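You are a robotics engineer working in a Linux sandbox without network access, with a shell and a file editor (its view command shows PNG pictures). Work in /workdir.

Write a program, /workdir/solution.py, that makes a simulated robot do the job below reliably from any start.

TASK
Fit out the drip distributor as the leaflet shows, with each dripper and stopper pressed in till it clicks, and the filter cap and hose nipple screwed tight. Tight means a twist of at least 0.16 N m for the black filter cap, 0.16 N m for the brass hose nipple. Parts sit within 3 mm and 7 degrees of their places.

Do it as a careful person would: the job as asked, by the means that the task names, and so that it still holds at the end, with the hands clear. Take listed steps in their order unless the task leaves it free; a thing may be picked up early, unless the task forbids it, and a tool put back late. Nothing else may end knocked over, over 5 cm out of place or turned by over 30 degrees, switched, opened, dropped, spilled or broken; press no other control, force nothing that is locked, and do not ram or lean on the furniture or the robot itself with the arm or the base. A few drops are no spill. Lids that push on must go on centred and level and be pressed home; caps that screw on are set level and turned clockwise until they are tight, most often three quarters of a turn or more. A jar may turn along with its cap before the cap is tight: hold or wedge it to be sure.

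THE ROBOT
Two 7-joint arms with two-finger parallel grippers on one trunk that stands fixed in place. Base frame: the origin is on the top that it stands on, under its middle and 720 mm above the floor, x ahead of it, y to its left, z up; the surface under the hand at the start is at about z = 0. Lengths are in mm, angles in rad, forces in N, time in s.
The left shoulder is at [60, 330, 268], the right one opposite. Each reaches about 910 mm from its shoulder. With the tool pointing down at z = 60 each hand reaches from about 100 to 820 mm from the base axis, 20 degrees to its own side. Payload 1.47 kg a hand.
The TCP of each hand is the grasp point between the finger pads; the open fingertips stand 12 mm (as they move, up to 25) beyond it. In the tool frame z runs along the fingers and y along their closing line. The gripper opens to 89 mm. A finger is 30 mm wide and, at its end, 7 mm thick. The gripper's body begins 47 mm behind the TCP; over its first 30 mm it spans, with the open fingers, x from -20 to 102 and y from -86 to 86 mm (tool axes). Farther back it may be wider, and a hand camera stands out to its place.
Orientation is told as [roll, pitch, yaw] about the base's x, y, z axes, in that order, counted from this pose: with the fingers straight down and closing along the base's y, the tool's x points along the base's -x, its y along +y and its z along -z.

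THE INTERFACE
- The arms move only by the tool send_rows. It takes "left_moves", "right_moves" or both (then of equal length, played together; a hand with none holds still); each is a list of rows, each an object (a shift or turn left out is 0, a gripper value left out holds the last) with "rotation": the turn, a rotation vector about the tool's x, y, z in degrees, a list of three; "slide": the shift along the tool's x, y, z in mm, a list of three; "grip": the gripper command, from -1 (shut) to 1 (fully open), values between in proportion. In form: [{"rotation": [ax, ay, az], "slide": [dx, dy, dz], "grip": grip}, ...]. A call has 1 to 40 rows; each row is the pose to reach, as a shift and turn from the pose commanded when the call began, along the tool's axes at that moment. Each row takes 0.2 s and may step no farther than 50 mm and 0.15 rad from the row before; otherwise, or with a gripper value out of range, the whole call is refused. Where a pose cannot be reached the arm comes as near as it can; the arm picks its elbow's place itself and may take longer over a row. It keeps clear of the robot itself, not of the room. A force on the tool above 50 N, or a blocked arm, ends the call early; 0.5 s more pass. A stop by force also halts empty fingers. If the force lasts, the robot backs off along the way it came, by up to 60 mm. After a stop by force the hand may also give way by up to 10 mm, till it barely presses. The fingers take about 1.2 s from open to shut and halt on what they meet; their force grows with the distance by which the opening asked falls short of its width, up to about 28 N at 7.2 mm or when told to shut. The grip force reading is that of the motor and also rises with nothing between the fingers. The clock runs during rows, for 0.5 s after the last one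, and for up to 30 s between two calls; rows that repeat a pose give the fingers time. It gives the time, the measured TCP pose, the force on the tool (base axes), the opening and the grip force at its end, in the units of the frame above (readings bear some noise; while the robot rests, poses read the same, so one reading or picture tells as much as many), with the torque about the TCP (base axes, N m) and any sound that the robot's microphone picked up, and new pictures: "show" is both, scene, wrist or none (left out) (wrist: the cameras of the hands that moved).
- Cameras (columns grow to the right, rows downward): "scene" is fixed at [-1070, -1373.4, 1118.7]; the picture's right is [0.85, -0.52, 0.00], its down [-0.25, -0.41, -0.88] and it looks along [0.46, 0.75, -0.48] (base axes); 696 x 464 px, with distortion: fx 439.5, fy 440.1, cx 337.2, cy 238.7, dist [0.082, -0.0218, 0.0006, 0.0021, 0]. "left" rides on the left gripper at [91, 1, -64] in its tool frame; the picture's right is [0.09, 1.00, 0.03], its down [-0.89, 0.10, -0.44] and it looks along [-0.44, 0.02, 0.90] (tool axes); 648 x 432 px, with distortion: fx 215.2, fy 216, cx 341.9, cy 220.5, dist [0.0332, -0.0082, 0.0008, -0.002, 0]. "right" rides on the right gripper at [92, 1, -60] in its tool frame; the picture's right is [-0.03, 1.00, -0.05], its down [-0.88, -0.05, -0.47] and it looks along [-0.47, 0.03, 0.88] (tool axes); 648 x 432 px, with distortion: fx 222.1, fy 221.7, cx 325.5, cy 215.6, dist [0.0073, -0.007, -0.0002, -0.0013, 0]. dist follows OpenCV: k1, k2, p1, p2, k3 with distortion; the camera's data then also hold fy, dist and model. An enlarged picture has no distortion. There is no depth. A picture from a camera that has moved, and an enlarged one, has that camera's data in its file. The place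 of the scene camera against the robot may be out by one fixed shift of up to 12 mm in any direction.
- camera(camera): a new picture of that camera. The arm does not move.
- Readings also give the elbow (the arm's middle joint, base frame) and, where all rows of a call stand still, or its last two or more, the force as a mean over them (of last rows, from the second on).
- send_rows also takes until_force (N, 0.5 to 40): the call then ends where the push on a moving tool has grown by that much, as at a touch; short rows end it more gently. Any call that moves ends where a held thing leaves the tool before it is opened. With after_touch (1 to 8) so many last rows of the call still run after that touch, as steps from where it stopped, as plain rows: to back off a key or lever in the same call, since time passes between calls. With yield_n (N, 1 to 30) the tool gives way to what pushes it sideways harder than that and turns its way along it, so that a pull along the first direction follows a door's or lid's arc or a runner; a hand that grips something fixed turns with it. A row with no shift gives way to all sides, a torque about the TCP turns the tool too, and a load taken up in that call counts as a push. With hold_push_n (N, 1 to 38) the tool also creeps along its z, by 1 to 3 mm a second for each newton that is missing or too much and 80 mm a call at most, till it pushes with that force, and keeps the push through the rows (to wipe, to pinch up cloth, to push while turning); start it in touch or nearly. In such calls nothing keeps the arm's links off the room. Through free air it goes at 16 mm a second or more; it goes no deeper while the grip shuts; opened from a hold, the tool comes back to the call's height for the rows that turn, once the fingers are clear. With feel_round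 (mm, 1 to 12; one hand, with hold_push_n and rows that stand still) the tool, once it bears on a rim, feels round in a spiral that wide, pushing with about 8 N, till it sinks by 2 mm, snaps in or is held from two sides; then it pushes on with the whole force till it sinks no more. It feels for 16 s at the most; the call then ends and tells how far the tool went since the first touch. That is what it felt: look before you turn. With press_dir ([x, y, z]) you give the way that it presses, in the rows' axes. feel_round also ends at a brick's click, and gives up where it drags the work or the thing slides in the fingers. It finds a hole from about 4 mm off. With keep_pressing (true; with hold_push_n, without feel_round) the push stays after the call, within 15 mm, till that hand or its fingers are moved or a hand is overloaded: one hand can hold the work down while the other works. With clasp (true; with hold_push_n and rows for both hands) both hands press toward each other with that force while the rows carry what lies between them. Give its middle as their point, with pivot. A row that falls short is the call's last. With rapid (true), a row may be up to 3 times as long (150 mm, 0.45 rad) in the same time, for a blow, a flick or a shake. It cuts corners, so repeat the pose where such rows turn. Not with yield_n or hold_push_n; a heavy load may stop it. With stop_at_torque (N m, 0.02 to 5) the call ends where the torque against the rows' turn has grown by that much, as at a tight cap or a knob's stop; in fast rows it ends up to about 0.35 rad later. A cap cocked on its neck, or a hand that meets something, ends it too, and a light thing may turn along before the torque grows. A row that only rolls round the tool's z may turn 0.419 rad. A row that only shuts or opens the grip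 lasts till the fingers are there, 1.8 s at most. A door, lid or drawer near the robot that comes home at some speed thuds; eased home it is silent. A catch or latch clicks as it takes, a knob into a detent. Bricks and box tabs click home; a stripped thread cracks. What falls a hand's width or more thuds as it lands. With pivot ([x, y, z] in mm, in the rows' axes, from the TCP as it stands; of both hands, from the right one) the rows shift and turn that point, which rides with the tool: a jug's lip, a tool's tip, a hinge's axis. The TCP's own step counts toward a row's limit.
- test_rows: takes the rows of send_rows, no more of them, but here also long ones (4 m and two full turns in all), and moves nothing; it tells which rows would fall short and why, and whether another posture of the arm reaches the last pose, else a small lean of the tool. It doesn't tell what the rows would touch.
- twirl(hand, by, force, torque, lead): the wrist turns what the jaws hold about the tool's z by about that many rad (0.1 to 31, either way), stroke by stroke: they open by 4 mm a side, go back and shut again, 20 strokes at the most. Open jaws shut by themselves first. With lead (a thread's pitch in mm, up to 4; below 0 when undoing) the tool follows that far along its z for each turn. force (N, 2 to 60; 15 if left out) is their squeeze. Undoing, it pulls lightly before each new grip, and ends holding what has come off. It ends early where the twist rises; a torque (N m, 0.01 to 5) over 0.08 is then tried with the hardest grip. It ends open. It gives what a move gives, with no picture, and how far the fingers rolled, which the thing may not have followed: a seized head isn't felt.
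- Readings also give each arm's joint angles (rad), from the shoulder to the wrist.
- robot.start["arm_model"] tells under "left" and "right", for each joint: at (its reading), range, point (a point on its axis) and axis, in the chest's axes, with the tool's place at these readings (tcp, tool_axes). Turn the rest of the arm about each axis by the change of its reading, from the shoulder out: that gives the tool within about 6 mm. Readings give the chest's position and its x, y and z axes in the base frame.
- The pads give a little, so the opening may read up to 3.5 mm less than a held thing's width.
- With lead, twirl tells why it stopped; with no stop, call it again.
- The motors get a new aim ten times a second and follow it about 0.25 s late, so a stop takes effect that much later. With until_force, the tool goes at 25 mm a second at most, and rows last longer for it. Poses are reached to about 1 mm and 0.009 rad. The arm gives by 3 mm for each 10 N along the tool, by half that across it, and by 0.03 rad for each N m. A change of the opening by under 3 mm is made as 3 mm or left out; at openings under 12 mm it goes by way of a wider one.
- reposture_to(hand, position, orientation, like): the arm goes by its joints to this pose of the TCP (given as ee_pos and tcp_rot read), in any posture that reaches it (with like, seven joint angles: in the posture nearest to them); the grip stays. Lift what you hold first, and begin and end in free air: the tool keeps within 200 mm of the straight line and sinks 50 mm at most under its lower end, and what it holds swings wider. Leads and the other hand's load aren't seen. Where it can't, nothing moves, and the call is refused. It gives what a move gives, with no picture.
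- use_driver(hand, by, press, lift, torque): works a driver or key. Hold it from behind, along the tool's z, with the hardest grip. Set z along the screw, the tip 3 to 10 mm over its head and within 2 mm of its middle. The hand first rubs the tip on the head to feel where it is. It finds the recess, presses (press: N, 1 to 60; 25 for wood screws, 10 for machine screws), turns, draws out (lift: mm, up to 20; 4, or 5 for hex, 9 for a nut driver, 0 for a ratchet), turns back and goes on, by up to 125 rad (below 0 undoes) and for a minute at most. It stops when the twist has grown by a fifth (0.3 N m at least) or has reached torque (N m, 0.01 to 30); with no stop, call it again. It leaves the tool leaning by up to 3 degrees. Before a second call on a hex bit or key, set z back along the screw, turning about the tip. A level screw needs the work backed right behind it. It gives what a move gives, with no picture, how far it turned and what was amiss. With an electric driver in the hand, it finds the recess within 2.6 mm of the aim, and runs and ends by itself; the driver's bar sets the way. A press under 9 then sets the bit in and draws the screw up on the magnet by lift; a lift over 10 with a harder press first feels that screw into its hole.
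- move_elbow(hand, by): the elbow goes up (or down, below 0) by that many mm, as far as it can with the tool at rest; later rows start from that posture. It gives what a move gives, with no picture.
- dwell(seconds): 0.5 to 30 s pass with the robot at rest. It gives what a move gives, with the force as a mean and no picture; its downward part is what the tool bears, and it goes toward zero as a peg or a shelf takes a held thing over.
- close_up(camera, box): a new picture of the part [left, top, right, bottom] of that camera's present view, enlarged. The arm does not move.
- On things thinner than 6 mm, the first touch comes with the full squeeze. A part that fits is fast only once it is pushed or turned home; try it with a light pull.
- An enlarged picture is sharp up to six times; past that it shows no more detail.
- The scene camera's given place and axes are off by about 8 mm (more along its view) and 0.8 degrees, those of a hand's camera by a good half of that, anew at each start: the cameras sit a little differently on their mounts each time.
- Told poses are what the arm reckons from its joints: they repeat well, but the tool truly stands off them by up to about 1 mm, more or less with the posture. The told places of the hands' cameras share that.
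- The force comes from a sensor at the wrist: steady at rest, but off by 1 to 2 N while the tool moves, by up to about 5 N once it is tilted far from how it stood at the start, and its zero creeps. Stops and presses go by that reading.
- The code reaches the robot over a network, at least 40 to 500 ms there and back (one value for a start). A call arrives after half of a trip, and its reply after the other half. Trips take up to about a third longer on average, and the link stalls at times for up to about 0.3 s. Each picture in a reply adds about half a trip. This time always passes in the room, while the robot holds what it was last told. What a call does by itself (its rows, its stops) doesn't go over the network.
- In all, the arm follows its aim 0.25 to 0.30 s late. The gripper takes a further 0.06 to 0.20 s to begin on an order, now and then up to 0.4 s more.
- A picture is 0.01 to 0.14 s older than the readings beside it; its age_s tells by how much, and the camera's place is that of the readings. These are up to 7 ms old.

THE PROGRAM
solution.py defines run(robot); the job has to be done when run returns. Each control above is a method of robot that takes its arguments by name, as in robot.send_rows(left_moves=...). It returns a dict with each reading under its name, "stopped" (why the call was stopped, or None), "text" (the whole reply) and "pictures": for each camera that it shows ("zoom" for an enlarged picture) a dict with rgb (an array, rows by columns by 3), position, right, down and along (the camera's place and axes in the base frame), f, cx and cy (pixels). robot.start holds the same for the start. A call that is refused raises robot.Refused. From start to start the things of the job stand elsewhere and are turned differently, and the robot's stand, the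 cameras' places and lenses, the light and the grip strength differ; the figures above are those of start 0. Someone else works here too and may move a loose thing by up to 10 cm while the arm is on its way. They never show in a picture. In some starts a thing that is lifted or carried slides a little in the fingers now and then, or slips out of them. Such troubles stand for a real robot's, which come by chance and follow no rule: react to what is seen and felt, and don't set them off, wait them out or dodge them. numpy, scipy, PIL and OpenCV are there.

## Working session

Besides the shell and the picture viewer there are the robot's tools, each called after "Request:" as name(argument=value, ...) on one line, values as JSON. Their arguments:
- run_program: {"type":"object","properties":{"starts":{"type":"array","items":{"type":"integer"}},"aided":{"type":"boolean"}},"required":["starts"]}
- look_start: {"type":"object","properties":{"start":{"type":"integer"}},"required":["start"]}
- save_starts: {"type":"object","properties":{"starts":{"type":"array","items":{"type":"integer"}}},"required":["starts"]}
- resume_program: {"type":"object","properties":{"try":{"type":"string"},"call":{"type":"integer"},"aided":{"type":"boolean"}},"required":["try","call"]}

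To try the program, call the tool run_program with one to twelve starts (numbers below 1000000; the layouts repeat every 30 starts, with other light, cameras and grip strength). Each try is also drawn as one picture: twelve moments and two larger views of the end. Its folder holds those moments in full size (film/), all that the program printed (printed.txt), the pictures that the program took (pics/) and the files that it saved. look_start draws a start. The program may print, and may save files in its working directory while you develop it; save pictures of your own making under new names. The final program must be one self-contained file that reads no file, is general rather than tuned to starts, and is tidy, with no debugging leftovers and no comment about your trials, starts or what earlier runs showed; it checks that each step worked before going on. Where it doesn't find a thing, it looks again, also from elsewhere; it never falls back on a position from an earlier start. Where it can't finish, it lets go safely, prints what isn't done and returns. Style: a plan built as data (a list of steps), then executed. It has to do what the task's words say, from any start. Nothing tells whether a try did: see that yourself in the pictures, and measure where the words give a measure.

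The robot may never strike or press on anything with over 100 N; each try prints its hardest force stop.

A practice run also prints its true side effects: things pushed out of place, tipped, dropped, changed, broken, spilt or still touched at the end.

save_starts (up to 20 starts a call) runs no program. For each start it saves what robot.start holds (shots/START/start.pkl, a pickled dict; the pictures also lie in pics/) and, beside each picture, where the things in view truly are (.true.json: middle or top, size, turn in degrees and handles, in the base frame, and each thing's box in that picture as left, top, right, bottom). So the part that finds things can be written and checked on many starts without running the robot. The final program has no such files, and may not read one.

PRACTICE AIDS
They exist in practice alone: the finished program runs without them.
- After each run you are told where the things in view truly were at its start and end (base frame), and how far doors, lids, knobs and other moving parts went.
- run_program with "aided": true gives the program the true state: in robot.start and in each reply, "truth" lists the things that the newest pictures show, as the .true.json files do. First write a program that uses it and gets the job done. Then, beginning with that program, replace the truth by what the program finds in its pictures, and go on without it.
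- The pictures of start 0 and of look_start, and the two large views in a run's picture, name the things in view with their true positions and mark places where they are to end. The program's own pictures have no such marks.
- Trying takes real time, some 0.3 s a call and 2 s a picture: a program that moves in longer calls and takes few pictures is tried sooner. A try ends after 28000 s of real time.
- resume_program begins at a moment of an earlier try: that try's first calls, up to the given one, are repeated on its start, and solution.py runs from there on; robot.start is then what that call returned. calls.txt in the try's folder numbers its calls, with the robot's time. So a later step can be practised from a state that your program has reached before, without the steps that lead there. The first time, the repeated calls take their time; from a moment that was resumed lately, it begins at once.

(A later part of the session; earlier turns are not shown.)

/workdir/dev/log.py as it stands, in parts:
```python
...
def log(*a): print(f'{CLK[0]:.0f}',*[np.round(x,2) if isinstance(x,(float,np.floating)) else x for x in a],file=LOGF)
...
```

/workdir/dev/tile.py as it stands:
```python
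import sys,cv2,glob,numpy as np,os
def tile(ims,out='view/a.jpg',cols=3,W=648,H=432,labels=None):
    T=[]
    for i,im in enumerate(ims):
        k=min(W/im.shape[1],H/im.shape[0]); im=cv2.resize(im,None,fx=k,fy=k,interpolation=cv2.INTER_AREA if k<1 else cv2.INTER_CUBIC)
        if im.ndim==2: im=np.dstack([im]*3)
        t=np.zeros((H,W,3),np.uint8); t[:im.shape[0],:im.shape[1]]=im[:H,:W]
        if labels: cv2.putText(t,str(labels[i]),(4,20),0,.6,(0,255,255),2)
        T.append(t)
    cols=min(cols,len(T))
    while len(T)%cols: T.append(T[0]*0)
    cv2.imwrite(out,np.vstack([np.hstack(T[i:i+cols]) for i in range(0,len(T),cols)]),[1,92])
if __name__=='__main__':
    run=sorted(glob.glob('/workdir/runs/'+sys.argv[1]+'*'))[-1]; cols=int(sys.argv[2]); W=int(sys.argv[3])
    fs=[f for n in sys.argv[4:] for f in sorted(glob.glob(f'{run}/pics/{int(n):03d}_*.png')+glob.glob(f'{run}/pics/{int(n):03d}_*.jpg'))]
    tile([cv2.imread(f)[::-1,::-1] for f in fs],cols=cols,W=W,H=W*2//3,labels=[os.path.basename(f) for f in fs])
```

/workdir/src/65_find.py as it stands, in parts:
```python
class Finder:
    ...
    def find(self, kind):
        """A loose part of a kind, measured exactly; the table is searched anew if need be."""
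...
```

Request:
run_program(starts=[30,32,34,36,39,46,55])

```text
start 30: the program ran to its end; ended at 394 s after 334 calls; force stops 0; side effects: none; picture: runs/021_start30/film.png
truly, at the start (base frame, mm): red dripper middle [232.0, -726.0, 10.0], turned 132.0 degrees; green dripper middle [390.0, -518.0, 10.0], turned -103.0 degrees; white stopper middle [118.0, -653.0, 8.0], turned -164.0 degrees; red dripper middle [62.0, -598.0, 10.0], turned 45.0 degrees; blue dripper middle [406.0, -671.0, 10.0], turned -113.0 degrees; white stopper middle [463.0, -687.0, 8.0], turned -175.0 degrees; red dripper middle [192.0, -650.0, 12.0], turned -96.0 degrees; blue dripper middle [259.0, -545.0, 12.0], turned 175.0 degrees; black filter cap middle [164.0, -419.0, 20.0], turned 86.0 degrees; brass hose nipple middle [183.0, -299.0, 12.0], turned -159.0 degrees; steel hoop middle [417.0, 14.0, 8.0], turned -38.0 degrees; pressing plate middle [245.0, -13.0, 48.0], turned -111.0 degrees; red yoke middle [303.0, 139.0, 8.0], turned 4.0 degrees; brass spreader middle [327.0, -708.0, 10.0], turned -65.0 degrees; drip distributor leaflet middle [524.0, -376.0, 127.0], turned -82.0 degrees; black piston nut middle [383.0, -864.0, 7.0], turned -109.0 degrees
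truly, at the end (base frame, mm): red dripper middle [232.0, -726.0, 10.0], turned 132.0 degrees; green dripper middle [390.0, -518.0, 10.0], turned -103.0 degrees; white stopper middle [118.0, -653.0, 8.0], turned -164.0 degrees; red dripper middle [62.0, -598.0, 10.0], turned 45.0 degrees; blue dripper middle [406.0, -671.0, 10.0], turned -113.0 degrees; white stopper middle [463.0, -687.0, 8.0], turned -175.0 degrees; red dripper middle [192.0, -650.0, 12.0], turned -96.0 degrees; blue dripper middle [259.0, -545.0, 12.0], turned 175.0 degrees; black filter cap middle [164.0, -419.0, 20.0], turned 86.0 degrees; brass hose nipple middle [183.0, -299.0, 12.0], turned -159.0 degrees
Stopped: the hose nipple could not be brought to its seat. Not done: hose nipple at the inlet, mesh filter at the well, filter cap at the well, red dripper at the back port 1, red dripper at the front port 3, red dripper at the back port 4, blue dripper at the front port 1, blue dripper at the front port 4, green dripper at the back port 2, white stopper at the front port 2, white stopper at the back port 3.

start 32: the program ran to its end; ended at 356 s after 156 calls; force stops 0; side effects: none; picture: runs/021_start32/film.png
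truly, at the start (base frame, mm): mesh filter middle [448.0, 392.0, 24.0], turned -163.0 degrees; red dripper middle [504.0, 170.0, 7.0], turned 26.0 degrees; green dripper middle [57.0, 198.0, 7.0], turned -27.0 degrees; white stopper middle [327.0, 205.0, 5.0], turned -58.0 degrees; red dripper middle [61.0, 125.0, 7.0], turned 171.0 degrees; blue dripper middle [377.0, 165.0, 7.0], turned -162.0 degrees; white stopper middle [429.0, 203.0, 5.0], turned 127.0 degrees; red dripper middle [381.0, 212.0, 7.0], turned 41.0 degrees; blue dripper middle [190.0, 214.0, 7.0], turned 103.0 degrees; black filter cap middle [136.0, 587.0, 16.0], turned -69.0 degrees; brass hose nipple middle [400.0, 455.0, 9.0], turned -15.0 degrees; pump piston leaflet middle [519.0, -93.0, 130.0], turned -92.0 degrees; red valve disc middle [355.0, 30.0, 2.0], turned -57.0 degrees; black piston nut middle [374.0, -124.0, 5.0], turned -133.0 degrees; new leather middle [364.0, -196.0, 3.0], turned -58.0 degrees; brass spreader middle [174.0, 10.0, 8.0], turned -130.0 degrees
truly, at the end (base frame, mm): mesh filter middle [285.0, 468.0, 62.0], turned -137.0 degrees; red dripper middle [504.0, 170.0, 7.0], turned 26.0 degrees; green dripper middle [57.0, 198.0, 7.0], turned -27.0 degrees; white stopper middle [327.0, 205.0, 5.0], turned -58.0 degrees; red dripper middle [61.0, 125.0, 7.0], turned 171.0 degrees; blue dripper middle [377.0, 165.0, 7.0], turned -162.0 degrees; white stopper middle [429.0, 203.0, 5.0], turned 127.0 degrees; red dripper middle [381.0, 212.0, 7.0], turned 41.0 degrees; blue dripper middle [190.0, 214.0, 7.0], turned 103.0 degrees; black filter cap middle [136.0, 587.0, 16.0], turned -69.0 degrees; brass hose nipple middle [241.0, 501.0, 55.0], turned -149.0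 degrees; wire guard middle [486.0, -434.0, 48.0], turned 178.0 degrees; short wall middle [487.0, -406.0, 48.0], turned 178.0 degrees
Stopped: the mesh filter is not in its well. Not done: mesh filter at the well, filter cap at the well, red dripper at the back port 1, red dripper at the front port 3, red dripper at the back port 4, blue dripper at the front port 1, blue dripper at the front port 4, green dripper at the back port 2, white stopper at the front port 2, white stopper at the back port 3.

start 34: the program ran to its end; ended at 651 s after 106 calls; force stops 0; side effects: none; picture: runs/021_start34/film.png
truly, at the start (base frame, mm): mesh filter middle [453.0, 586.0, 18.0], turned 29.0 degrees; red dripper middle [169.0, 31.0, 2.0], turned -144.0 degrees; green dripper middle [391.0, 113.0, 2.0], turned -96.0 degrees; white stopper middle [395.0, 178.0, 0.0], turned -114.0 degrees; red dripper middle [53.0, 117.0, 2.0], turned 95.0 degrees; blue dripper middle [265.0, 14.0, 2.0], turned -134.0 degrees; white stopper middle [314.0, 51.0, 0.0], turned 24.0 degrees; blue dripper middle [10.0, 190.0, 2.0], turned -104.0 degrees; black filter cap middle [403.0, 450.0, 10.0], turned 56.0 degrees; brass hose nipple middle [359.0, 373.0, 4.0], turned -10.0 degrees; pump piston leaflet middle [495.0, -132.0, 119.0], turned -92.0 degrees; red valve disc middle [324.0, -18.0, -3.0], turned -79.0 degrees; drip distributor leaflet middle [599.0, 310.0, 119.0], turned -86.0 degrees; black piston nut middle [337.0, -167.0, -1.0], turned -68.0 degrees; brass spreader middle [155.0, -37.0, 2.0], turned -48.0 degrees; steel hoop middle [418.0, 691.0, -1.0], turned -131.0 degrees
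truly, at the end (base frame, mm): mesh filter middle [453.0, 586.0, 18.0], turned 29.0 degrees; red dripper middle [169.0, 31.0, 2.0], turned -144.0 degrees; green dripper middle [391.0, 113.0, 2.0], turned -96.0 degrees; white stopper middle [395.0, 178.0, 0.0], turned -114.0 degrees; red dripper middle [53.0, 117.0, 2.0], turned 95.0 degrees; blue dripper middle [265.0, 14.0, 2.0], turned -134.0 degrees; white stopper middle [314.0, 51.0, 0.0], turned 24.0 degrees; red dripper middle [120.0, 142.0, 1.0], turned 65.0 degrees; blue dripper middle [10.0, 190.0, 2.0], turned -104.0 degrees; black filter cap middle [431.0, 358.0, 10.0], turned 56.0 degrees; brass hose nipple middle [221.0, 463.0, 52.0], turned -70.0 degrees; wire guard middle [460.0, -473.0, 43.0], turned 178.0 degrees; short wall middle [461.0, -445.0, 43.0], turned 178.0 degrees
Stopped: the hose nipple did not become tight. Not done: hose nipple at the inlet, mesh filter at the well, filter cap at the well, red dripper at the back port 1, red dripper at the front port 3, red dripper at the back port 4, blue dripper at the front port 1, blue dripper at the front port 4, green dripper at the back port 2, white stopper at the front port 2, white stopper at the back port 3.

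start 36: the program ran to its end; ended at 467 s after 188 calls; force stops 0; side effects: none; picture: runs/021_start36/film.png
truly, at the start (base frame, mm): mesh filter middle [244.0, -32.0, 24.0], turned 173.0 degrees; red dripper middle [196.0, -437.0, 9.0], turned 168.0 degrees; green dripper middle [159.0, -589.0, 8.0], turned -136.0 degrees; white stopper middle [133.0, -540.0, 6.0], turned -104.0 degrees; red dripper middle [376.0, -614.0, 7.0], turned 87.0 degrees; blue dripper middle [112.0, -450.0, 7.0], turned -78.0 degrees; white stopper middle [367.0, -554.0, 6.0], turned -67.0 degrees; red dripper middle [168.0, -423.0, 7.0], turned -102.0 degrees; blue dripper middle [367.0, -486.0, 7.0], turned 126.0 degrees; black filter cap middle [401.0, -117.0, 16.0], turned -1.0 degrees; drip distributor leaflet middle [588.0, -88.0, 125.0], turned -79.0 degrees; steel hoop middle [344.0, 118.0, 7.0], turned -101.0 degrees; red valve disc middle [289.0, -697.0, 3.0], turned -39.0 degrees; brass spreader middle [274.0, -616.0, 8.0], turned -72.0 degrees; split leather middle [227.0, -966.0, 4.0], turned -130.0 degrees; red yoke middle [300.0, 265.0, 6.0], turned -16.0 degrees
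truly, at the end (base frame, mm): mesh filter middle [247.0, -172.0, 55.0], turned -166.0 degrees; red dripper middle [196.0, -437.0, 9.0], turned 168.0 degrees; green dripper middle [159.0, -589.0, 8.0], turned -136.0 degrees; white stopper middle [133.0, -540.0, 6.0], turned -104.0 degrees; red dripper middle [376.0, -614.0, 7.0], turned 87.0 degrees; blue dripper middle [112.0, -450.0, 7.0], turned -78.0 degrees; white stopper middle [367.0, -554.0, 6.0], turned -67.0 degrees; red dripper middle [168.0, -423.0, 7.0], turned -102.0 degrees; blue dripper middle [367.0, -486.0, 7.0], turned 126.0 degrees; black filter cap middle [401.0, -117.0, 16.0], turned -1.0 degrees; brass hose nipple middle [201.0, -143.0, 54.0], turned 95.0 degrees; berry press leaflet middle [549.0, 427.0, 125.0], turned -86.0 degrees; berry press pan middle [210.0, 406.0, 88.0], turned -86.0 degrees
Stopped: the mesh filter is not in its well. Not done: mesh filter at the well, filter cap at the well, red dripper at the back port 1, red dripper at the front port 3, red dripper at the back port 4, blue dripper at the front port 1, blue dripper at the front port 4, green dripper at the back port 2, white stopper at the front port 2, white stopper at the back port 3.

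start 39: the program ran to its end; ended at 1386 s after 877 calls; force stops 0; side effects: none; picture: runs/021_start39/film.png
truly, at the start (base frame, mm): mesh filter middle [177.0, 66.0, 21.0], turned -47.0 degrees; red dripper middle [-21.0, -481.0, 5.0], turned 89.0 degrees; green dripper middle [338.0, -587.0, 5.0], turned -132.0 degrees; white stopper middle [242.0, -608.0, 3.0], turned -14.0 degrees; red dripper middle [215.0, -518.0, 17.0], turned -138.0 degrees; blue dripper middle [87.0, -484.0, 5.0], turned -120.0 degrees; white stopper middle [345.0, -521.0, 3.0], turned -135.0 degrees; red dripper middle [74.0, -431.0, 5.0], turned -91.0 degrees; blue dripper middle [56.0, -564.0, 5.0], turned 103.0 degrees; black filter cap middle [328.0, -113.0, 13.0], turned 18.0 degrees; brass hose nipple middle [308.0, -205.0, 7.0], turned 149.0 degrees; drip distributor leaflet middle [592.0, -254.0, 126.0], turned -78.0 degrees; steel hoop middle [391.0, 95.0, 3.0], turned -143.0 degrees; brass spreader middle [113.0, -643.0, 5.0], turned -106.0 degrees; black piston nut middle [240.0, -737.0, 3.0], turned -126.0 degrees; split leather middle [165.0, -908.0, 1.0], turned -38.0 degrees
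truly, at the end (base frame, mm): mesh filter middle [243.0, -182.0, 47.0], turned -1.0 degrees; red dripper middle [204.0, -327.0, 50.0], turned 11.0 degrees; green dripper middle [338.0, -587.0, 5.0], turned -132.0 degrees; white stopper middle [242.0, -608.0, 3.0], turned -14.0 degrees; red dripper middle [246.0, -371.0, 50.0], turned -83.0 degrees; blue dripper middle [206.0, -240.0, 50.0], turned 142.0 degrees; white stopper middle [345.0, -521.0, 3.0], turned -135.0 degrees; red dripper middle [250.0, -241.0, 50.0], turned -40.0 degrees; blue dripper middle [345.0, -312.0, 4.0], turned -90.0 degrees; black filter cap middle [244.0, -181.0, 60.0], turned 63.0 degrees; brass hose nipple middle [201.0, -149.0, 50.0], turned 127.0 degrees; berry press pan middle [259.0, 398.0, 90.0], turned -92.0 degrees
Stopped: the blue dripper could not be brought to its seat. Not done: blue dripper at the front port 4, green dripper at the back port 2, white stopper at the front port 2, white stopper at the back port 3.

start 46: the program ran to its end; ended at 934 s after 510 calls; force stops 0; side effects: none; picture: runs/021_start46/film.png
truly, at the start (base frame, mm): mesh filter middle [82.0, 736.0, 19.0], turned 106.0 degrees; red dripper middle [442.0, 221.0, 1.0], turned 178.0 degrees; green dripper middle [2.0, 203.0, 1.0], turned 103.0 degrees; red dripper middle [169.0, 128.0, 1.0], turned 96.0 degrees; blue dripper middle [379.0, 267.0, 1.0], turned -13.0 degrees; white stopper middle [271.0, 100.0, -1.0], turned 93.0 degrees; red dripper middle [210.0, 263.0, 8.0], turned 48.0 degrees; blue dripper middle [380.0, 200.0, 1.0], turned -24.0 degrees; black filter cap middle [326.0, 477.0, 11.0], turned 93.0 degrees; brass hose nipple middle [367.0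, 337.0, 3.0], turned 114.0 degrees; drip distributor leaflet middle [551.0, 503.0, 126.0], turned -99.0 degrees; pump piston leaflet middle [532.0, -7.0, 126.0], turned -86.0 degrees; black piston nut middle [391.0, -17.0, -2.0], turned -91.0 degrees; red valve disc middle [303.0, 20.0, -4.0], turned -61.0 degrees; steel hoop middle [378.0, 825.0, -1.0], turned -57.0 degrees; new leather middle [367.0, -227.0, -3.0], turned -122.0 degrees
truly, at the end (base frame, mm): red dripper middle [442.0, 221.0, 1.0], turned 178.0 degrees; green dripper middle [2.0, 203.0, 1.0], turned 103.0 degrees; white stopper middle [129.0, 250.0, -1.0], turned 16.0 degrees; red dripper middle [169.0, 128.0, 1.0], turned 96.0 degrees; blue dripper middle [379.0, 267.0, 1.0], turned -13.0 degrees; white stopper middle [271.0, 100.0, -1.0], turned 93.0 degrees; red dripper middle [210.0, 263.0, 8.0], turned 48.0 degrees; blue dripper middle [380.0, 200.0, 1.0], turned -24.0 degrees; black filter cap middle [242.0, 533.0, 64.0], turned 39.0 degrees; brass hose nipple middle [191.0, 564.0, 53.0], turned -25.0 degrees
Stopped: the red dripper could not be brought to its seat. Not done: red dripper at the back port 1, red dripper at the front port 3, red dripper at the back port 4, blue dripper at the front port 1, blue dripper at the front port 4, green dripper at the back port 2, white stopper at the front port 2, white stopper at the back port 3.

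start 55: the program ran to its end; ended at 1282 s after 805 calls; force stops 0; side effects: none; picture: runs/021_start55/film.png
truly, at the start (base frame, mm): mesh filter middle [176.0, 774.0, 22.0], turned 110.0 degrees; red dripper middle [55.0, 234.0, 3.0], turned 95.0 degrees; green dripper middle [322.0, 277.0, 3.0], turned 7.0 degrees; white stopper middle [344.0, 92.0, 1.0], turned -94.0 degrees; red dripper middle [456.0, 261.0, 3.0], turned 138.0 degrees; blue dripper middle [181.0, 277.0, 14.0], turned -6.0 degrees; white stopper middle [395.0, 274.0, 1.0], turned -25.0 degrees; red dripper middle [3.0, 210.0, 3.0], turned -166.0 degrees; blue dripper middle [60.0, 153.0, 3.0], turned -169.0 degrees; black filter cap middle [362.0, 564.0, 13.0], turned -55.0 degrees; brass hose nipple middle [105.0, 727.0, 6.0], turned -67.0 degrees; pump piston leaflet middle [489.0, -29.0, 116.0], turned -92.0 degrees; red valve disc middle [289.0, 74.0, -2.0], turned -81.0 degrees; black piston nut middle [315.0, -52.0, 0.0], turned -57.0 degrees; pressing plate middle [246.0, 887.0, 43.0], turned -95.0 degrees; brass spreader middle [197.0, 62.0, 3.0], turned -137.0 degrees
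truly, at the end (base frame, mm): red dripper middle [270.0, 474.0, 56.0], turned 34.0 degrees; green dripper middle [322.0, 277.0, 3.0], turned 7.0 degrees; white stopper middle [344.0, 92.0, 1.0], turned -94.0 degrees; red dripper middle [216.0, 376.0, 57.0], turned 125.0 degrees; blue dripper middle [181.0, 277.0, 14.0], turned -6.0 degrees; white stopper middle [395.0, 274.0, 1.0], turned -25.0 degrees; red dripper middle [3.0, 210.0, 3.0], turned -166.0 degrees; blue dripper middle [60.0, 153.0, 3.0], turned -169.0 degrees; black filter cap middle [264.0, 542.0, 67.0], turned 112.0 degrees; brass hose nipple middle [215.0, 580.0, 56.0], turned -159.0 degrees; wire guard middle [452.0, -369.0, 44.0], turned 178.0 degrees
Stopped: the right hand fell short: out of reach. Not done: red dripper at the front port 3, red dripper at the back port 4, blue dripper at the front port 1, blue dripper at the front port 4, green dripper at the back port 2, white stopper at the front port 2, white stopper at the back port 3.
```

```bash
cd /workdir; echo 30; head -28 runs/021_start30/log.txt | cut -c1-170; echo 32; awk '/STEP mesh/{f=1} f' runs/021_start32/log.txt | cut -c1-170 | head -26; echo 36;  awk '/STEP mesh/{f=1} f' runs/021_start36/log.txt | cut -c1-170 | head -14; echo 34; head -26 runs/021_start34/log.txt | cut -c1-330 | tail -17
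```

```text
30
10 surveyed [ 304.5 -411.2   -0.5] 1.03 -0.06
10 STEP hose nipple at the inlet
26 identify hose nipple [ 186.  -300.    16.5] [ 185.6 -303.9   12.5] h111 e0 m0.92 #1
26  choose right 6.83 direct phi-37 skew-0 play16
37 TROUBLE reposture_to was refused: it found no way there; nothing moved
38 TROUBLE reposture_to was refused: it found no way there; nothing moved
40 TROUBLE reposture_to was refused: it found no way there; nothing moved
42 TROUBLE reposture_to was refused: it found no way there; nothing moved
44 TROUBLE reposture_to was refused: it found no way there; nothing moved
48 TROUBLE the right hand fell short: out of reach
60 identify hose nipple [ 185.6 -303.9   12.5] [ 185.  -301.2   12.5] h111 e0 m0.93 #2
60  choose right 5.86 direct phi-37 skew0 play16
64 TROUBLE reposture_to was refused: it found no way there; nothing moved
66 TROUBLE reposture_to was refused: it found no way there; nothing moved
67 TROUBLE reposture_to was refused: it found no way there; nothing moved
71 TROUBLE the right hand fell short: out of reach
84 identify hose nipple [ 185.  -301.2   12.5] [ 184.7 -301.3   12.5] h111 e0 m0.93 #3
84  choose right 5.86 direct phi-37 skew-0 play16
89 TROUBLE reposture_to was refused: it found no way there; nothing moved
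90 TROUBLE reposture_to was refused: it found no way there; nothing moved
92 TROUBLE reposture_to was refused: it found no way there; nothing moved
95 TROUBLE the right hand fell short: out of reach
108 identify hose nipple [ 184.7 -301.3   12.5] [ 185.1 -301.3   12.5] h111 e0 m0.92 #4
108  choose right 5.86 direct phi-37 skew-0 play16
112 TROUBLE reposture_to was refused: it found no way there; nothing moved
114 TROUBLE reposture_to was refused: it found no way there; nothing moved
115 TROUBLE reposture_to was refused: it found no way there; nothing moved
122 TROUBLE the right hand fell short: out of reach
32
206 STEP mesh filter at the well
222 identify mesh filter [446.  392.   28.1] [447.9 392.4  24.1] h3 e90 m0.98 #6
222  choose left 2.04 direct phi-15 skew0 play16
231   hover [-0.  -0.2 -0. ] [-0. -0.  0.] m0.89 s0.31 #7
238   took -0.54
238   hand [ 0.5 -0.1 -0.5] [-0.4  0.   0.1] m0.86 s1.04 #8
244   hand [-0.8 -0.8  0.1] [-0.1 -0.1  0. ] m0.87 s1.11 #9
244   seat [-0.2 -0.1  0.4] #10
251   touch 4 [-0.6  0.1 35.9]
254   push 9 {'feel_round': 4} [282.3 464.3 114.5] [-0.5  0.   0.9] [0.2, -0.1, -6.3]
254 TROUBLE the mesh filter did not go into its seat
259   hand [ 0.   0.5 -0.1] [ 0.  0. -0.] m0.89 s1.03 #11
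259   seat [-0.3 -0.3  0.5] #12
266   touch 4 [-0.3 -0.6 33.5]
283   push 9 {'feel_round': 4} [279.4 464.9  98.4] [15.1 -6.2  4.3] [-2.5, 0.5, -18.0]
294   over left 30 -12
296   touch 3 [ 0.1 -0.4 21. ]
296   height 11.96
298 TROUBLE the mesh filter is not in its well
314 identify mesh filter [286.1 468.1  52.2] [284.  468.9  63.1] h22 e88 m0.90 #13
322   over left -75 0
324   touch 3 [ 0.2  0.1 19.3]
324   height 10.32
326 TROUBLE the mesh filter is not in its well
340 identify mesh filter [286.1 468.1  52.2] [284.3 469.   63. ] h18 e88 m0.90 #14
348   over left -75 0
36
294 STEP mesh filter at the well
317 identify mesh filter [244.  -34.   27.8] [244.5 -33.2  23.8] h8 e90 m0.96 #9
317  choose left 1.76 direct phi0 skew-0 play16
341   hover [-0.1  1.5 -0. ] [-0. -0.  0.] m0.91 s0.34 #10
350   took -0.01
350   hand [-1.  -0.1  1. ] [-0.   0.4  0. ] m0.90 s0.28 #11
355   hand [ 0.3  0.6 -0.2] [-0.1 -0.   0. ] m0.90 s0.44 #12
355   seat [-0.8  1.2  0.7] #13
362   touch 4 [ 0.5 -0.9 35.5]
373   push 9 {'feel_round': 4} [ 247.4 -169.1   89.4] [-0.1 -1.3  1. ] [-0.5, 3.8, -27.5]
383   over left -105 0
385   touch 3 [ 0.1 -0.2 14.8]
385   height 5.75
387 TROUBLE the mesh filter is not in its well
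34
52   hand [-0.3  0.2 -0.2] [-0.   0.1 -0. ] m0.91 s0.54 #4
52   seat [-0.3 -1.2  0. ] #5
58   touch 4 [ 0.2 -0.3 12.7]
70   over left -75 0
116   twirl [220.6 463.1  69.3] 50 ['fingers rolled: 6.842', 'strokes: 8', 'stopped: the arm has no room for the strokes']
116   STOP twirl the arm has no room for the strokes [0.1 0.1 0.1]
148   twirl [220.6 463.   69.3] 50 ['fingers rolled: 0.035', 'strokes: 5', 'stopped: the arm has no room for the strokes']
148   STOP twirl the arm has no room for the strokes [ 0.1 -0.1  0. ]
180   twirl [220.6 463.   69.2] 50 ['fingers rolled: 0.035', 'strokes: 5', 'stopped: the arm has no room for the strokes']
180   STOP twirl the arm has no room for the strokes [ 0.2  0.  -0.1]
212   twirl [220.6 463.   69.2] 50 ['fingers rolled: 0.035', 'strokes: 5', 'stopped: the arm has no room for the strokes']
212   STOP twirl the arm has no room for the strokes [-0.1  0.2 -0.1]
245   twirl [220.7 463.1  69.1] 50 ['fingers rolled: 0.035', 'strokes: 5', 'stopped: the arm has no room for the strokes']
245   STOP twirl the arm has no room for the strokes [ 0.   0.3 -0.2]
250 TROUBLE the hose nipple did not become tight
267 identify hose nipple [221.4 464.5  45.3] [221.4 463.5  52.2] h-11 e89 m0.92 #6
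275   over left -90 0
```

```bash
cd /workdir; echo 39; awk '/STEP blue dripper at the front port 4/{f=1} f' runs/021_start39/log.txt | grep -v "no way there" | cut -c1-130 | head -44; echo 46; awk '/STEP red/{f=1} f' runs/021_start46/log.txt | cut -c1-130 | head -16; echo 55;  awk '/STEP red dripper at the front/{f=1} f' runs/021_start55/log.txt | cut -c1-130 | uniq -f1 | head -40
```

```text
39
928 STEP blue dripper at the front port 4
945 identify blue dripper [  60.  -562.     8.6] [  56.9 -563.6    4.6] h6 e0 m0.99 #61
945  choose right 5.72 direct phi75 skew-0 play16
954   hover [-1.8 -0.4 -0. ] [ 0.   0.  -0.1] m0.93 s0.89 #62
961   took 0.06
961   hand [-0.7  0.  -0.2] [ 0.  -0.6  0. ] m1.00 s0.64 #63
980   touch 3 [-0.3  0.1  4.4]
983   laid
992 identify blue dripper [ 344.  -384.     4.6] [ 343.2 -385.2    4.6] h-45 e0 m0.99 #64
992  choose right 4.64 direct phi75 skew-0 play16
998   hover [-0.6 -0.5  0. ] [0.  0.  0.1] m0.96 s0.96 #65
1005   took -0.44
1005   hand [-0.3 -0.   0. ] [ 0.  -2.3  0. ] m0.96 s0.55 #66
1011   touch 3 [ 0.4 -0.1  4.2]
1014   laid
1023 identify blue dripper [ 344.  -360.     4.6] [ 345.9 -359.3    4.6] h-0 e0 m1.00 #67
1023  choose right 4.76 direct phi75 skew0 play16
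1029   hover [-0.5 -1.   0. ] [0.  0.  0.1] m0.96 s0.90 #68
1036   took -0.44
1036   hand [-1.7  0.   0.8] [ 0.  -0.7  0. ] m1.00 s0.47 #69
1041   touch 3 [ 0.  -0.1  3.1]
1044   laid
1054 identify blue dripper [ 344.  -336.     4.6] [ 345.7 -335.5    4.6] h0 e0 m1.00 #70
1054  choose right 4.75 direct phi75 skew-0 play16
1061   hover [-0.5 -1.1  0. ] [0.  0.  0.2] m0.90 s0.94 #71
1068   took -0.44
1068   hand [-1.   0.   0.3] [ 0.  -2.5  0. ] m1.00 s0.52 #72
1073   touch 3 [ 1.1 -0.3  3.7]
1076   laid
1085 identify blue dripper [ 344.  -324.     4.6] [ 347.1 -323.5    4.6] h-0 e0 m0.99 #73
1085  choose right 4.74 direct phi75 skew0 play16
1092   hover [-0.8 -1.3  0. ] [0.  0.  0.1] m0.92 s0.96 #74
1099   took -0.44
1099   hand [-0.5  0.1  0.9] [ 0.  -4.4 -0. ] m1.00 s0.51 #75
1105   touch 3 [0.3 0.1 3.7]
1108   laid
1117 identify blue dripper [ 344.  -324.     4.6] [ 347.1 -323.1    4.6] h-0 e0 m0.99 #76
1117  choose right 4.74 direct phi75 skew-0 play16
1124   hover [-0.6 -1.2 -0. ] [0.  0.  0.1] m0.93 s0.96 #77
1131   took -0.44
1131   hand [-1.2 -0.1  0.8] [ 0. -2.  0.] m1.00 s0.50 #78
1136   touch 3 [-0.1  0.1  3.6]
1140   laid
1148 identify blue dripper [ 344.  -312.     4.6] [ 346.  -311.2    4.6] h-0 e0 m0.99 #79
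46
463 STEP red dripper at the back port 1
477 identify red dripper [212.  264.    4.6] [210.2 263.4   7.8] h-86 e67 m0.93 #21
477  choose left 8.73 direct phi-15 skew-0 play10
485   hover [-1.5  3.7  0.1] [-0.1  0.8  0.3] m0.56 s0.60 #22
488   touch 5 [ 0.1  0.  15.9]
488 TROUBLE the fingers met something on their way to the red dripper
499 identify red dripper [210.2 263.4   7.8] [210.3 263.2   7.8] h-86 e68 m0.94 #23
499  choose right 8.82 direct phi-37 skew0 play10
511 TROUBLE reposture_to was refused: it found no way there; nothing moved
512 TROUBLE reposture_to was refused: it found no way there; nothing moved
513 TROUBLE reposture_to was refused: it found no way there; nothing moved
518 TROUBLE the right hand fell short: out of reach
531 identify red dripper [210.3 263.2   7.8] [209.9 262.5   7.8] h-86 e68 m0.96 #24
531  choose right 8.66 direct phi-37 skew0 play10
543 TROUBLE reposture_to was refused: it found no way there; nothing moved
546 TROUBLE reposture_to was refused: it found no way there; nothing moved
55
737 STEP red dripper at the front port 3
750 identify red dripper [452.  264.    7.7] [456.3 261.    3.7] h-42 e0 m0.99 #37
750  choose left 5.87 rough phi-90 skew0 play16
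760   hover [ 0.3 -0.7  0. ] [ 0.   0.  -0.3] m0.94 s0.89 #38
768   took 0.12
768   hand [-1.7  0.4  0.1] [-0.  -1.8  0. ] m0.90 s0.94 #39
775   touch 3 [0.1 0.  3.7]
778   laid
785 identify red dripper [368.  348.    3.7] [366.7 346.6   3.7] h-0 e0 m0.98 #40
785  choose left 3.61 direct phi75 skew-0 play16
792   hover [-0.4  0.3 -0.1] [0. 0. 0.] m0.95 s0.79 #41
800   took -0.28
800   hand [-1.9 -0.2  1.7] [-0.  -2.7 -0.1] m1.00 s0.50 #42
805   touch 3 [ 0.3 -0.   2.2]
808   laid
817 identify red dripper [368.  360.    3.7] [371.1 359.4   3.7] h0 e0 m0.99 #43
817  choose left 3.56 direct phi75 skew0 play16
824   hover [-0.1  0.4 -0.1] [0.  0.  0.3] m0.90 s0.83 #44
831   took -0.28
831   hand [-3.  -0.1  2.1] [-0. -7.  0.] m0.99 s0.46 #45
837   touch 3 [ 0.5 -0.2  2.7]
840   laid
850 identify red dripper [368.  372.    3.7] [372.5 371.7   3.7] h1 e0 m0.99 #46
850  choose left 3.56 direct phi75 skew0 play16
857   hover [ 0.3  0.3 -0.1] [0.  0.  0.3] m0.87 s0.82 #47
864   took -0.28
864   hand [-2.6  0.   2.3] [ 0.  -6.8  0.1] m1.00 s0.49 #48
870   touch 3 [-0.7 -0.   2.7]
873   laid
881 identify red dripper [368.  384.    3.7] [371.  384.5   3.7] h-0 e0 m0.99 #49
881  choose left 3.5 direct phi75 skew0 play16
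888   hover [ 0.1 -0.6 -0.1] [0.  0.  0.5] m0.92 s0.79 #50
894   took -0.28
894   hand [-2.4 -0.2  1.8] [-0.  -4.1 -0.1] m0.98 s0.52 #51
900   touch 3 [ 1.  -0.1  2.8]
904   laid
913 identify red dripper [368.  396.    3.7] [372.1 396.1   3.7] h-0 e0 m0.99 #52
913  choose left 3.51 direct phi75 skew-0 play16
920   hover [ 0.3 -0.5 -0.1] [0.  0.  0.4] m0.92 s0.81 #53
927   took -0.28
```

```bash
cd /workdir; sed -n 14,36p runs/021_start30/calls.txt | cut -c1-250; grep -c . runs/021_start30/calls.txt; grep -n twirl runs/021_start34/calls.txt | head -2 | cut -c1-200; tail -12 runs/021_start55/log.txt | cut -c1-150
```

```text
14 26.7 s close_up
15 29.2 s reposture_to
16 30.8 s send_rows
17 32.3 s reposture_to
18 35.0 s reposture_to
19 36.8 s reposture_to
20 38.5 s reposture_to
21 40.0 s reposture_to
22 42.3 s send_rows
23 43.9 s reposture_to
24 45.5 s send_rows
25 46.5 s send_rows
26 47.5 s send_rows
27 48.7 s send_rows
28 49.8 s reposture_to
29 51.8 s reposture_to
30 53.4 s send_rows
31 54.6 s dwell
32 54.9 s camera
33 55.2 s close_up
34 56.4 s reposture_to
35 58.2 s reposture_to
36 59.5 s dwell
293
48:48 116.0 s twirl
49:49 148.0 s twirl
1222   check [ 0.7  0.5 -1.1] [-0.  0. -0.] m1.00 s0.74 #80
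1230 TROUBLE reposture_to was refused: it found no way there; nothing moved
1231 TROUBLE reposture_to was refused: it found no way there; nothing moved
1232 TROUBLE reposture_to was refused: it found no way there; nothing moved
1238 TROUBLE the right hand fell short: out of reach
1255 identify red dripper [216.7 377.1  56.5] [216.  377.   57.6] h-4 e90 m1.00 #81
1262   check [ 0.5  0.7 -1.1] [0. 0. 0.] m1.00 s0.74 #82
1269 TROUBLE reposture_to was refused: it found no way there; nothing moved
1271 TROUBLE reposture_to was refused: it found no way there; nothing moved
1272 TROUBLE reposture_to was refused: it found no way there; nothing moved
1277 TROUBLE the right hand fell short: out of reach
1282 END 275 MB 94.17
```

```bash
cd /workdir; cat dev/sh.py; python dev/sh.py 3 55:45,48 32:9,10 46:21,22
```

```text
import sys,glob,cv2,os
sys.path.insert(0,'/workdir/dev')
from tile import tile
fs=[]
for a in sys.argv[2:]:
    r,ps=a.split(':'); run=sorted(glob.glob(f'/workdir/runs/*_start{r}'))[-1]
    for p in ps.split(','): fs+=[(r,f) for f in sorted(glob.glob(f'{run}/d{int(p):03d}_*.jpg' if p.isdigit() else f'{run}/d*{p}.jpg'))]
c=int(sys.argv[1]); W=min(1920//c,480)
tile([cv2.imread(f) for r,f in fs],'/workdir/view/a.jpg',cols=c,W=W,H=W*2//3,labels=[r+' '+os.path.basename(f)[1:-4] for r,f in fs])
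```

View /workdir/view/a.jpg

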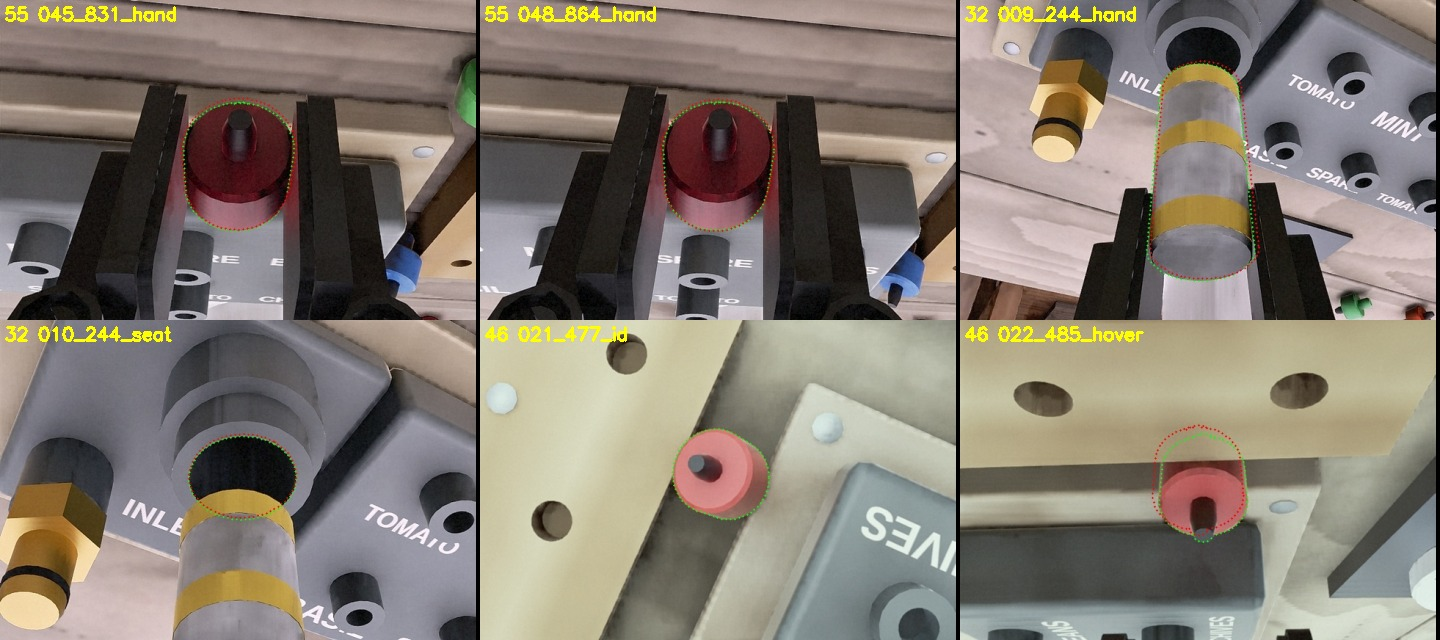

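```bash
cd /workdir; cat > dev/ins.py <<'E'
import sys,glob,re
for d in sorted(glob.glob('/workdir/runs/'+sys.argv[1])):
    out=[]
    for l in open(d+'/log.txt'):
        w=l.split(None,1)[1].strip()
        if w.startswith('STEP'): out.append(l.split()[0]+' '+' '.join(w.split()[1:3]))
        elif not out: continue
        elif w.startswith('choose'): p=w.split(); out[-1]+=f' |{p[1][0]} {p[3][0]}{p[4][3:]}'+(' '+p[5] if abs(int(p[5][4:]))>3 else '')
        elif w.startswith('laid'): out[-1]+=' laid'
        elif w.startswith('hand') and len(sys.argv)>2: out[-1]+=' h'+re.sub(r' +',' ',w[4:w.find(' m')])
        elif w.startswith('touch 4'): out[-1]+=' t'+w.strip(']').split()[-1]
        elif w.startswith('push') and 'feel_round' in w: out[-1]+=' FR'+w[w.rfind('['):].replace(' ','')
        elif w.startswith('push'): out[-1]+=' p'+w.split()[1]
        elif w.startswith('HEARD'): out[-1]+=' '+w.split()[1]
        elif w.startswith('height'): out[-1]+=' H'+w.split()[1]
        elif w.startswith('twirl'): out[-1]+=' tw'
        elif w.startswith('identify') and 'None' in w: out[-1]+=' ?'
        elif w.startswith('TROUBLE'): out[-1]+=' R' if 'no way there' in w else ' <'+w[8:48]+'>'
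        elif w.startswith('STOP') and 'twirl' not in w: out[-1]+=' STOP'
        elif w.startswith('END'): out.append(l.strip())
    print(d.split('/')[-1]); print('\n'.join(' '+o[:330] for o in out))
E
python dev/ins.py '020_start42' h; python dev/ins.py '021_start39' h | cut -c1-200; sed -n '/^class Body/,/^def search/p' src/2[57]*.py | head -90
```

```text
020_start42
 9 hose nipple |l d75 h [ 0.7 -0.1 -0.6] [-0. 0.1 -0.1] R h [ 0.1 -0. -0.2] [ 0. -0. 0.1] t15.7 FR[-1.7,1.7,-4.1] tw tw tw H-0.28
 236 mesh filter |l d-15 h [-1.9 -0.1 0.6] [-0.2 2.9 0.1] h [ 0.2 0.1 -0.9] [ 0.1 0.5 -0. ] t21.1 FR[-0.4,1.3,-6.8] H0.08
 309 filter cap ? ? ? ? ? |l d-0 h [-2.5 -0.2 1.9] [-0.1 1.8 -0. ] h [-0.2 -0. 0.4] [ 0.1 0.3 -0. ] t12.1 tw tw H-0.13
 518 red dripper |r d-37 h [-1.1 -0.2 0.8] [-0.4 0.1 0.3] R h [ 0.5 0.1 -0.3] [-0.2 0.1 0.1] t4.9 p14 p22 H1.87 snap p26
 596 red dripper |r d65 h [-0.2 0.1 -0.5] [-0.1 -3.9 -0.3] h [-0.1 -0.1 -0.2] [-0. -2.5 0. ] t12.1 FR[-1.5,1.5,-9.5] p14 snap p22
 657 red dripper |r d-37 h [-1.1 -0.4 0.4] [ 0.1 -0.2 -0. ] thud STOP <the right arm was stopped: stopped (righ> ? |r d65 h [ 1.8 0.3 -0. ] [ 0. -3.2 0.1] h [-1.5 -0.4 1.1] [-0.1 -8.2 -0.2] t10.1 FR[-1.7,0.9,-4.9] p14 STOP p22 H2.37 snap p26
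 774 blue dripper |r r105 h [-0.8 -0.1 0.5] [-0.1 -0.5 0.4] laid |r d-37 h [-0.5 -0.3 0.4] [ 0.2 -0.1 -0.1] R R R h [ 1.1 -0. 2. ] [-0.1 0.3 0.1] t5.5 p14 snap p22
 870 blue dripper |r d-45 <the fingers missed the blue dripper> ? |r d-45 h [-0.4 -0.1 1.1] [-1.1 -1.2 1.1] R R h [-0. -0. -0.1] [-0.2 0.7 0.2] t18. snap FR[-1.2,1.8,-11.3]
 956 green dripper |r d-45 h [-1.6 0.2 0.7] [-0. -1. 0.] R h [ 0.2 -0.3 0.4] [ 0. -5.3 -0. ] t14.9 FR[-1.8,0.3,-7.7] p14 p22 H2.4 snap p26
 1044 white stopper ? |r r-90 h [-0.7 -0.3 -0.2] [-0. -1.6 0.6] laid |r d-30 h [-0.1 -0.1 0.4] [ 0. 0.2 -0. ] R R h [-1.9 0. 2.6] [-0. 6.6 0. ] t7.9 p14 p22 H3.31 snap p26
 1175 white stopper |r r-90 h [-0.5 -0.2 0.7] [-0. -0.9 0.6] R R laid |r d-37 h [ 0.2 -0.4 -0.2] [-0.3 -0.3 0.3] h [-2.2 0.4 2.7] [-0.5 4.7 0.3] t16.4 FR[1.0,1.7,-7.0] p14 p22 H2.48 snap p26
 1300 END 248 MB 105.78
021_start39
 9 hose nipple |l r-75 h [-0.1 -0. 1.1] [ 0.1 -0.9 -0.3] laid |l d-45 h [-2. 0.1 1.1] [-0. -1.5 0. ] h [0.2 0.2 0.1] [-0.1 -0.2 0.1] t11.1 tw tw tw H-0.8
 234 mesh filter |l d15 h [ 0.2 -0.1 0.2] [-0.3 -0.6 -0.1] h [-0.3 0.5 0.6] [-0.2 0.4 -0.1] t3.5 H-0.17
 293 filter cap ? ? ? ? ? ? |l d0 h [-2.6 0.2 2.6] [-0.1 3.7 -0. ] h [ 0. -0. -0.3] [ 0.1 -1.6 -0. ] t12. tw tw H-0.69
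 498 red dripper |r r135 R R R R R <the right hand fell short: out of reach> |r r135 R R R R <the right hand fell short: out of reach> |r r-70 skew88 R laid |r d75 h [-0.3 -0. 0.6] [0. 0.2 0. ] h [-0.
 654 red dripper |r r-90 <the red dripper is no longer where it wa> |r d75 h [-0.7 0.3 -0. ] [ 0. -1. 0.] R laid |r d75 h [-0.7 -0.1 0.5] [-0. -0.2 -0. ] h [ 1. 0.1 -0.3] [0. 0.4 0. ] t4.8 snap p14
 766 red dripper |r d-37 h [-0.5 0.3 -1.3] [ 0.1 0.2 -0. ] h [ 0.4 0.1 -0.1] [ 0.1 0.1 -0.1] t12.5 FR[-1.3,0.9,-8.2] p14 p22 H1.49 snap p26
 832 blue dripper |r r-120 h [-0.8 0.2 -0.6] [-0. 0. -0.] laid |l d-30 h [ 0. -0.2 0.9] [ 0. 1. -0.] h [-0.6 0.5 0.4] [-0.1 -0.3 0. ] t4.8 p14 snap p22
 928 blue dripper |r d75 h [-0.7 0. -0.2] [ 0. -0.6 0. ] R laid |r d75 h [-0.3 -0. 0. ] [ 0. -2.3 0. ] laid |r d75 h [-1.7 0. 0.8] [ 0. -0.7 0. ] laid |r d75 h [-1. 0. 0.3] [ 0. -2.5 0. ] laid |r d75 
 1386 END 280 MB 119.24
class Body:
    """Convex pieces at a place and a size; `match` tells how well pictures bear that out."""
    pieces: tuple
    frame: np.ndarray
    scale: float
    match: float = 0.0

    def point(self, local):
        return to_base(self.frame, np.asarray(local, float) * self.scale)

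    @property
    def axis(self):
        return self.frame[:3, 2]

    @property
    def vertices(self):
        return self.point(np.vstack(self.pieces))

    @property
    def middle(self):
        return self.point(self.pieces[0].mean(axis=0))

    def changed(self, values):
        """Shifted (mm), turned about its middle (degrees) and grown (percent) by seven values."""
        spin, gain = turn(np.radians(values[3:6])), 1 + values[6] / 100
        origin = self.middle + values[:3] + gain * spin @ (self.frame[:3, 3] - self.middle)
        return replace(self, frame=pose(spin @ self.frame[:3, :3], origin), scale=self.scale * gain)

    def moved_to(self, middle):
        return replace(self, frame=shifted(self.frame, middle - self.middle))

    def outline(self, view, hidden=None):
        """Marks round the silhouette, without those on hidden pixels."""
        vertices, found = self.vertices, []
        groups = np.split(np.arange(len(vertices)), np.cumsum([len(p) for p in self.pieces])[:-1])
        covered = np.zeros(view.rgb.shape[:2], np.uint8) if hidden is None else hidden.astype(np.uint8)
        for group in groups:
            fill_hull(covered, view.project(vertices[group]))
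            marks = hull_marks(view, vertices, group, 3.0)
            found.append((marks.ends, marks.share, marks.normals, marks.pixels))
        marks = Marks(view, *map(np.concatenate, zip(*found)))
        column, row = np.round(marks.pixels + 2.5 * marks.normals).astype(int).T
        return marks.only(covered[row, column] == 0)


def doubled(vectors):
    """Vectors with their angle doubled, so that opposite ones agree."""
    x, y = vectors[..., 0], vectors[..., 1]
    return np.stack([x * x - y * y, 2 * x * y], axis=-1)


def slopes(tint, colours):
    """At each pixel, which way the tint falls and along which line any colour changes."""
    rise = np.stack(np.gradient(blurred(np.dstack([tint, colours]), 1.2), axis=(1, 0)), axis=-1)
    fall, edge = -rise[:, :, 0], doubled(rise[:, :, 1:]).mean(axis=2)
    return np.dstack([fall / (norm(fall)[..., None] + 0.012), edge / (norm(edge)[..., None] + 1.5e-4)])


def search(view, tint, guesses, reach, grain, hidden=None):
```

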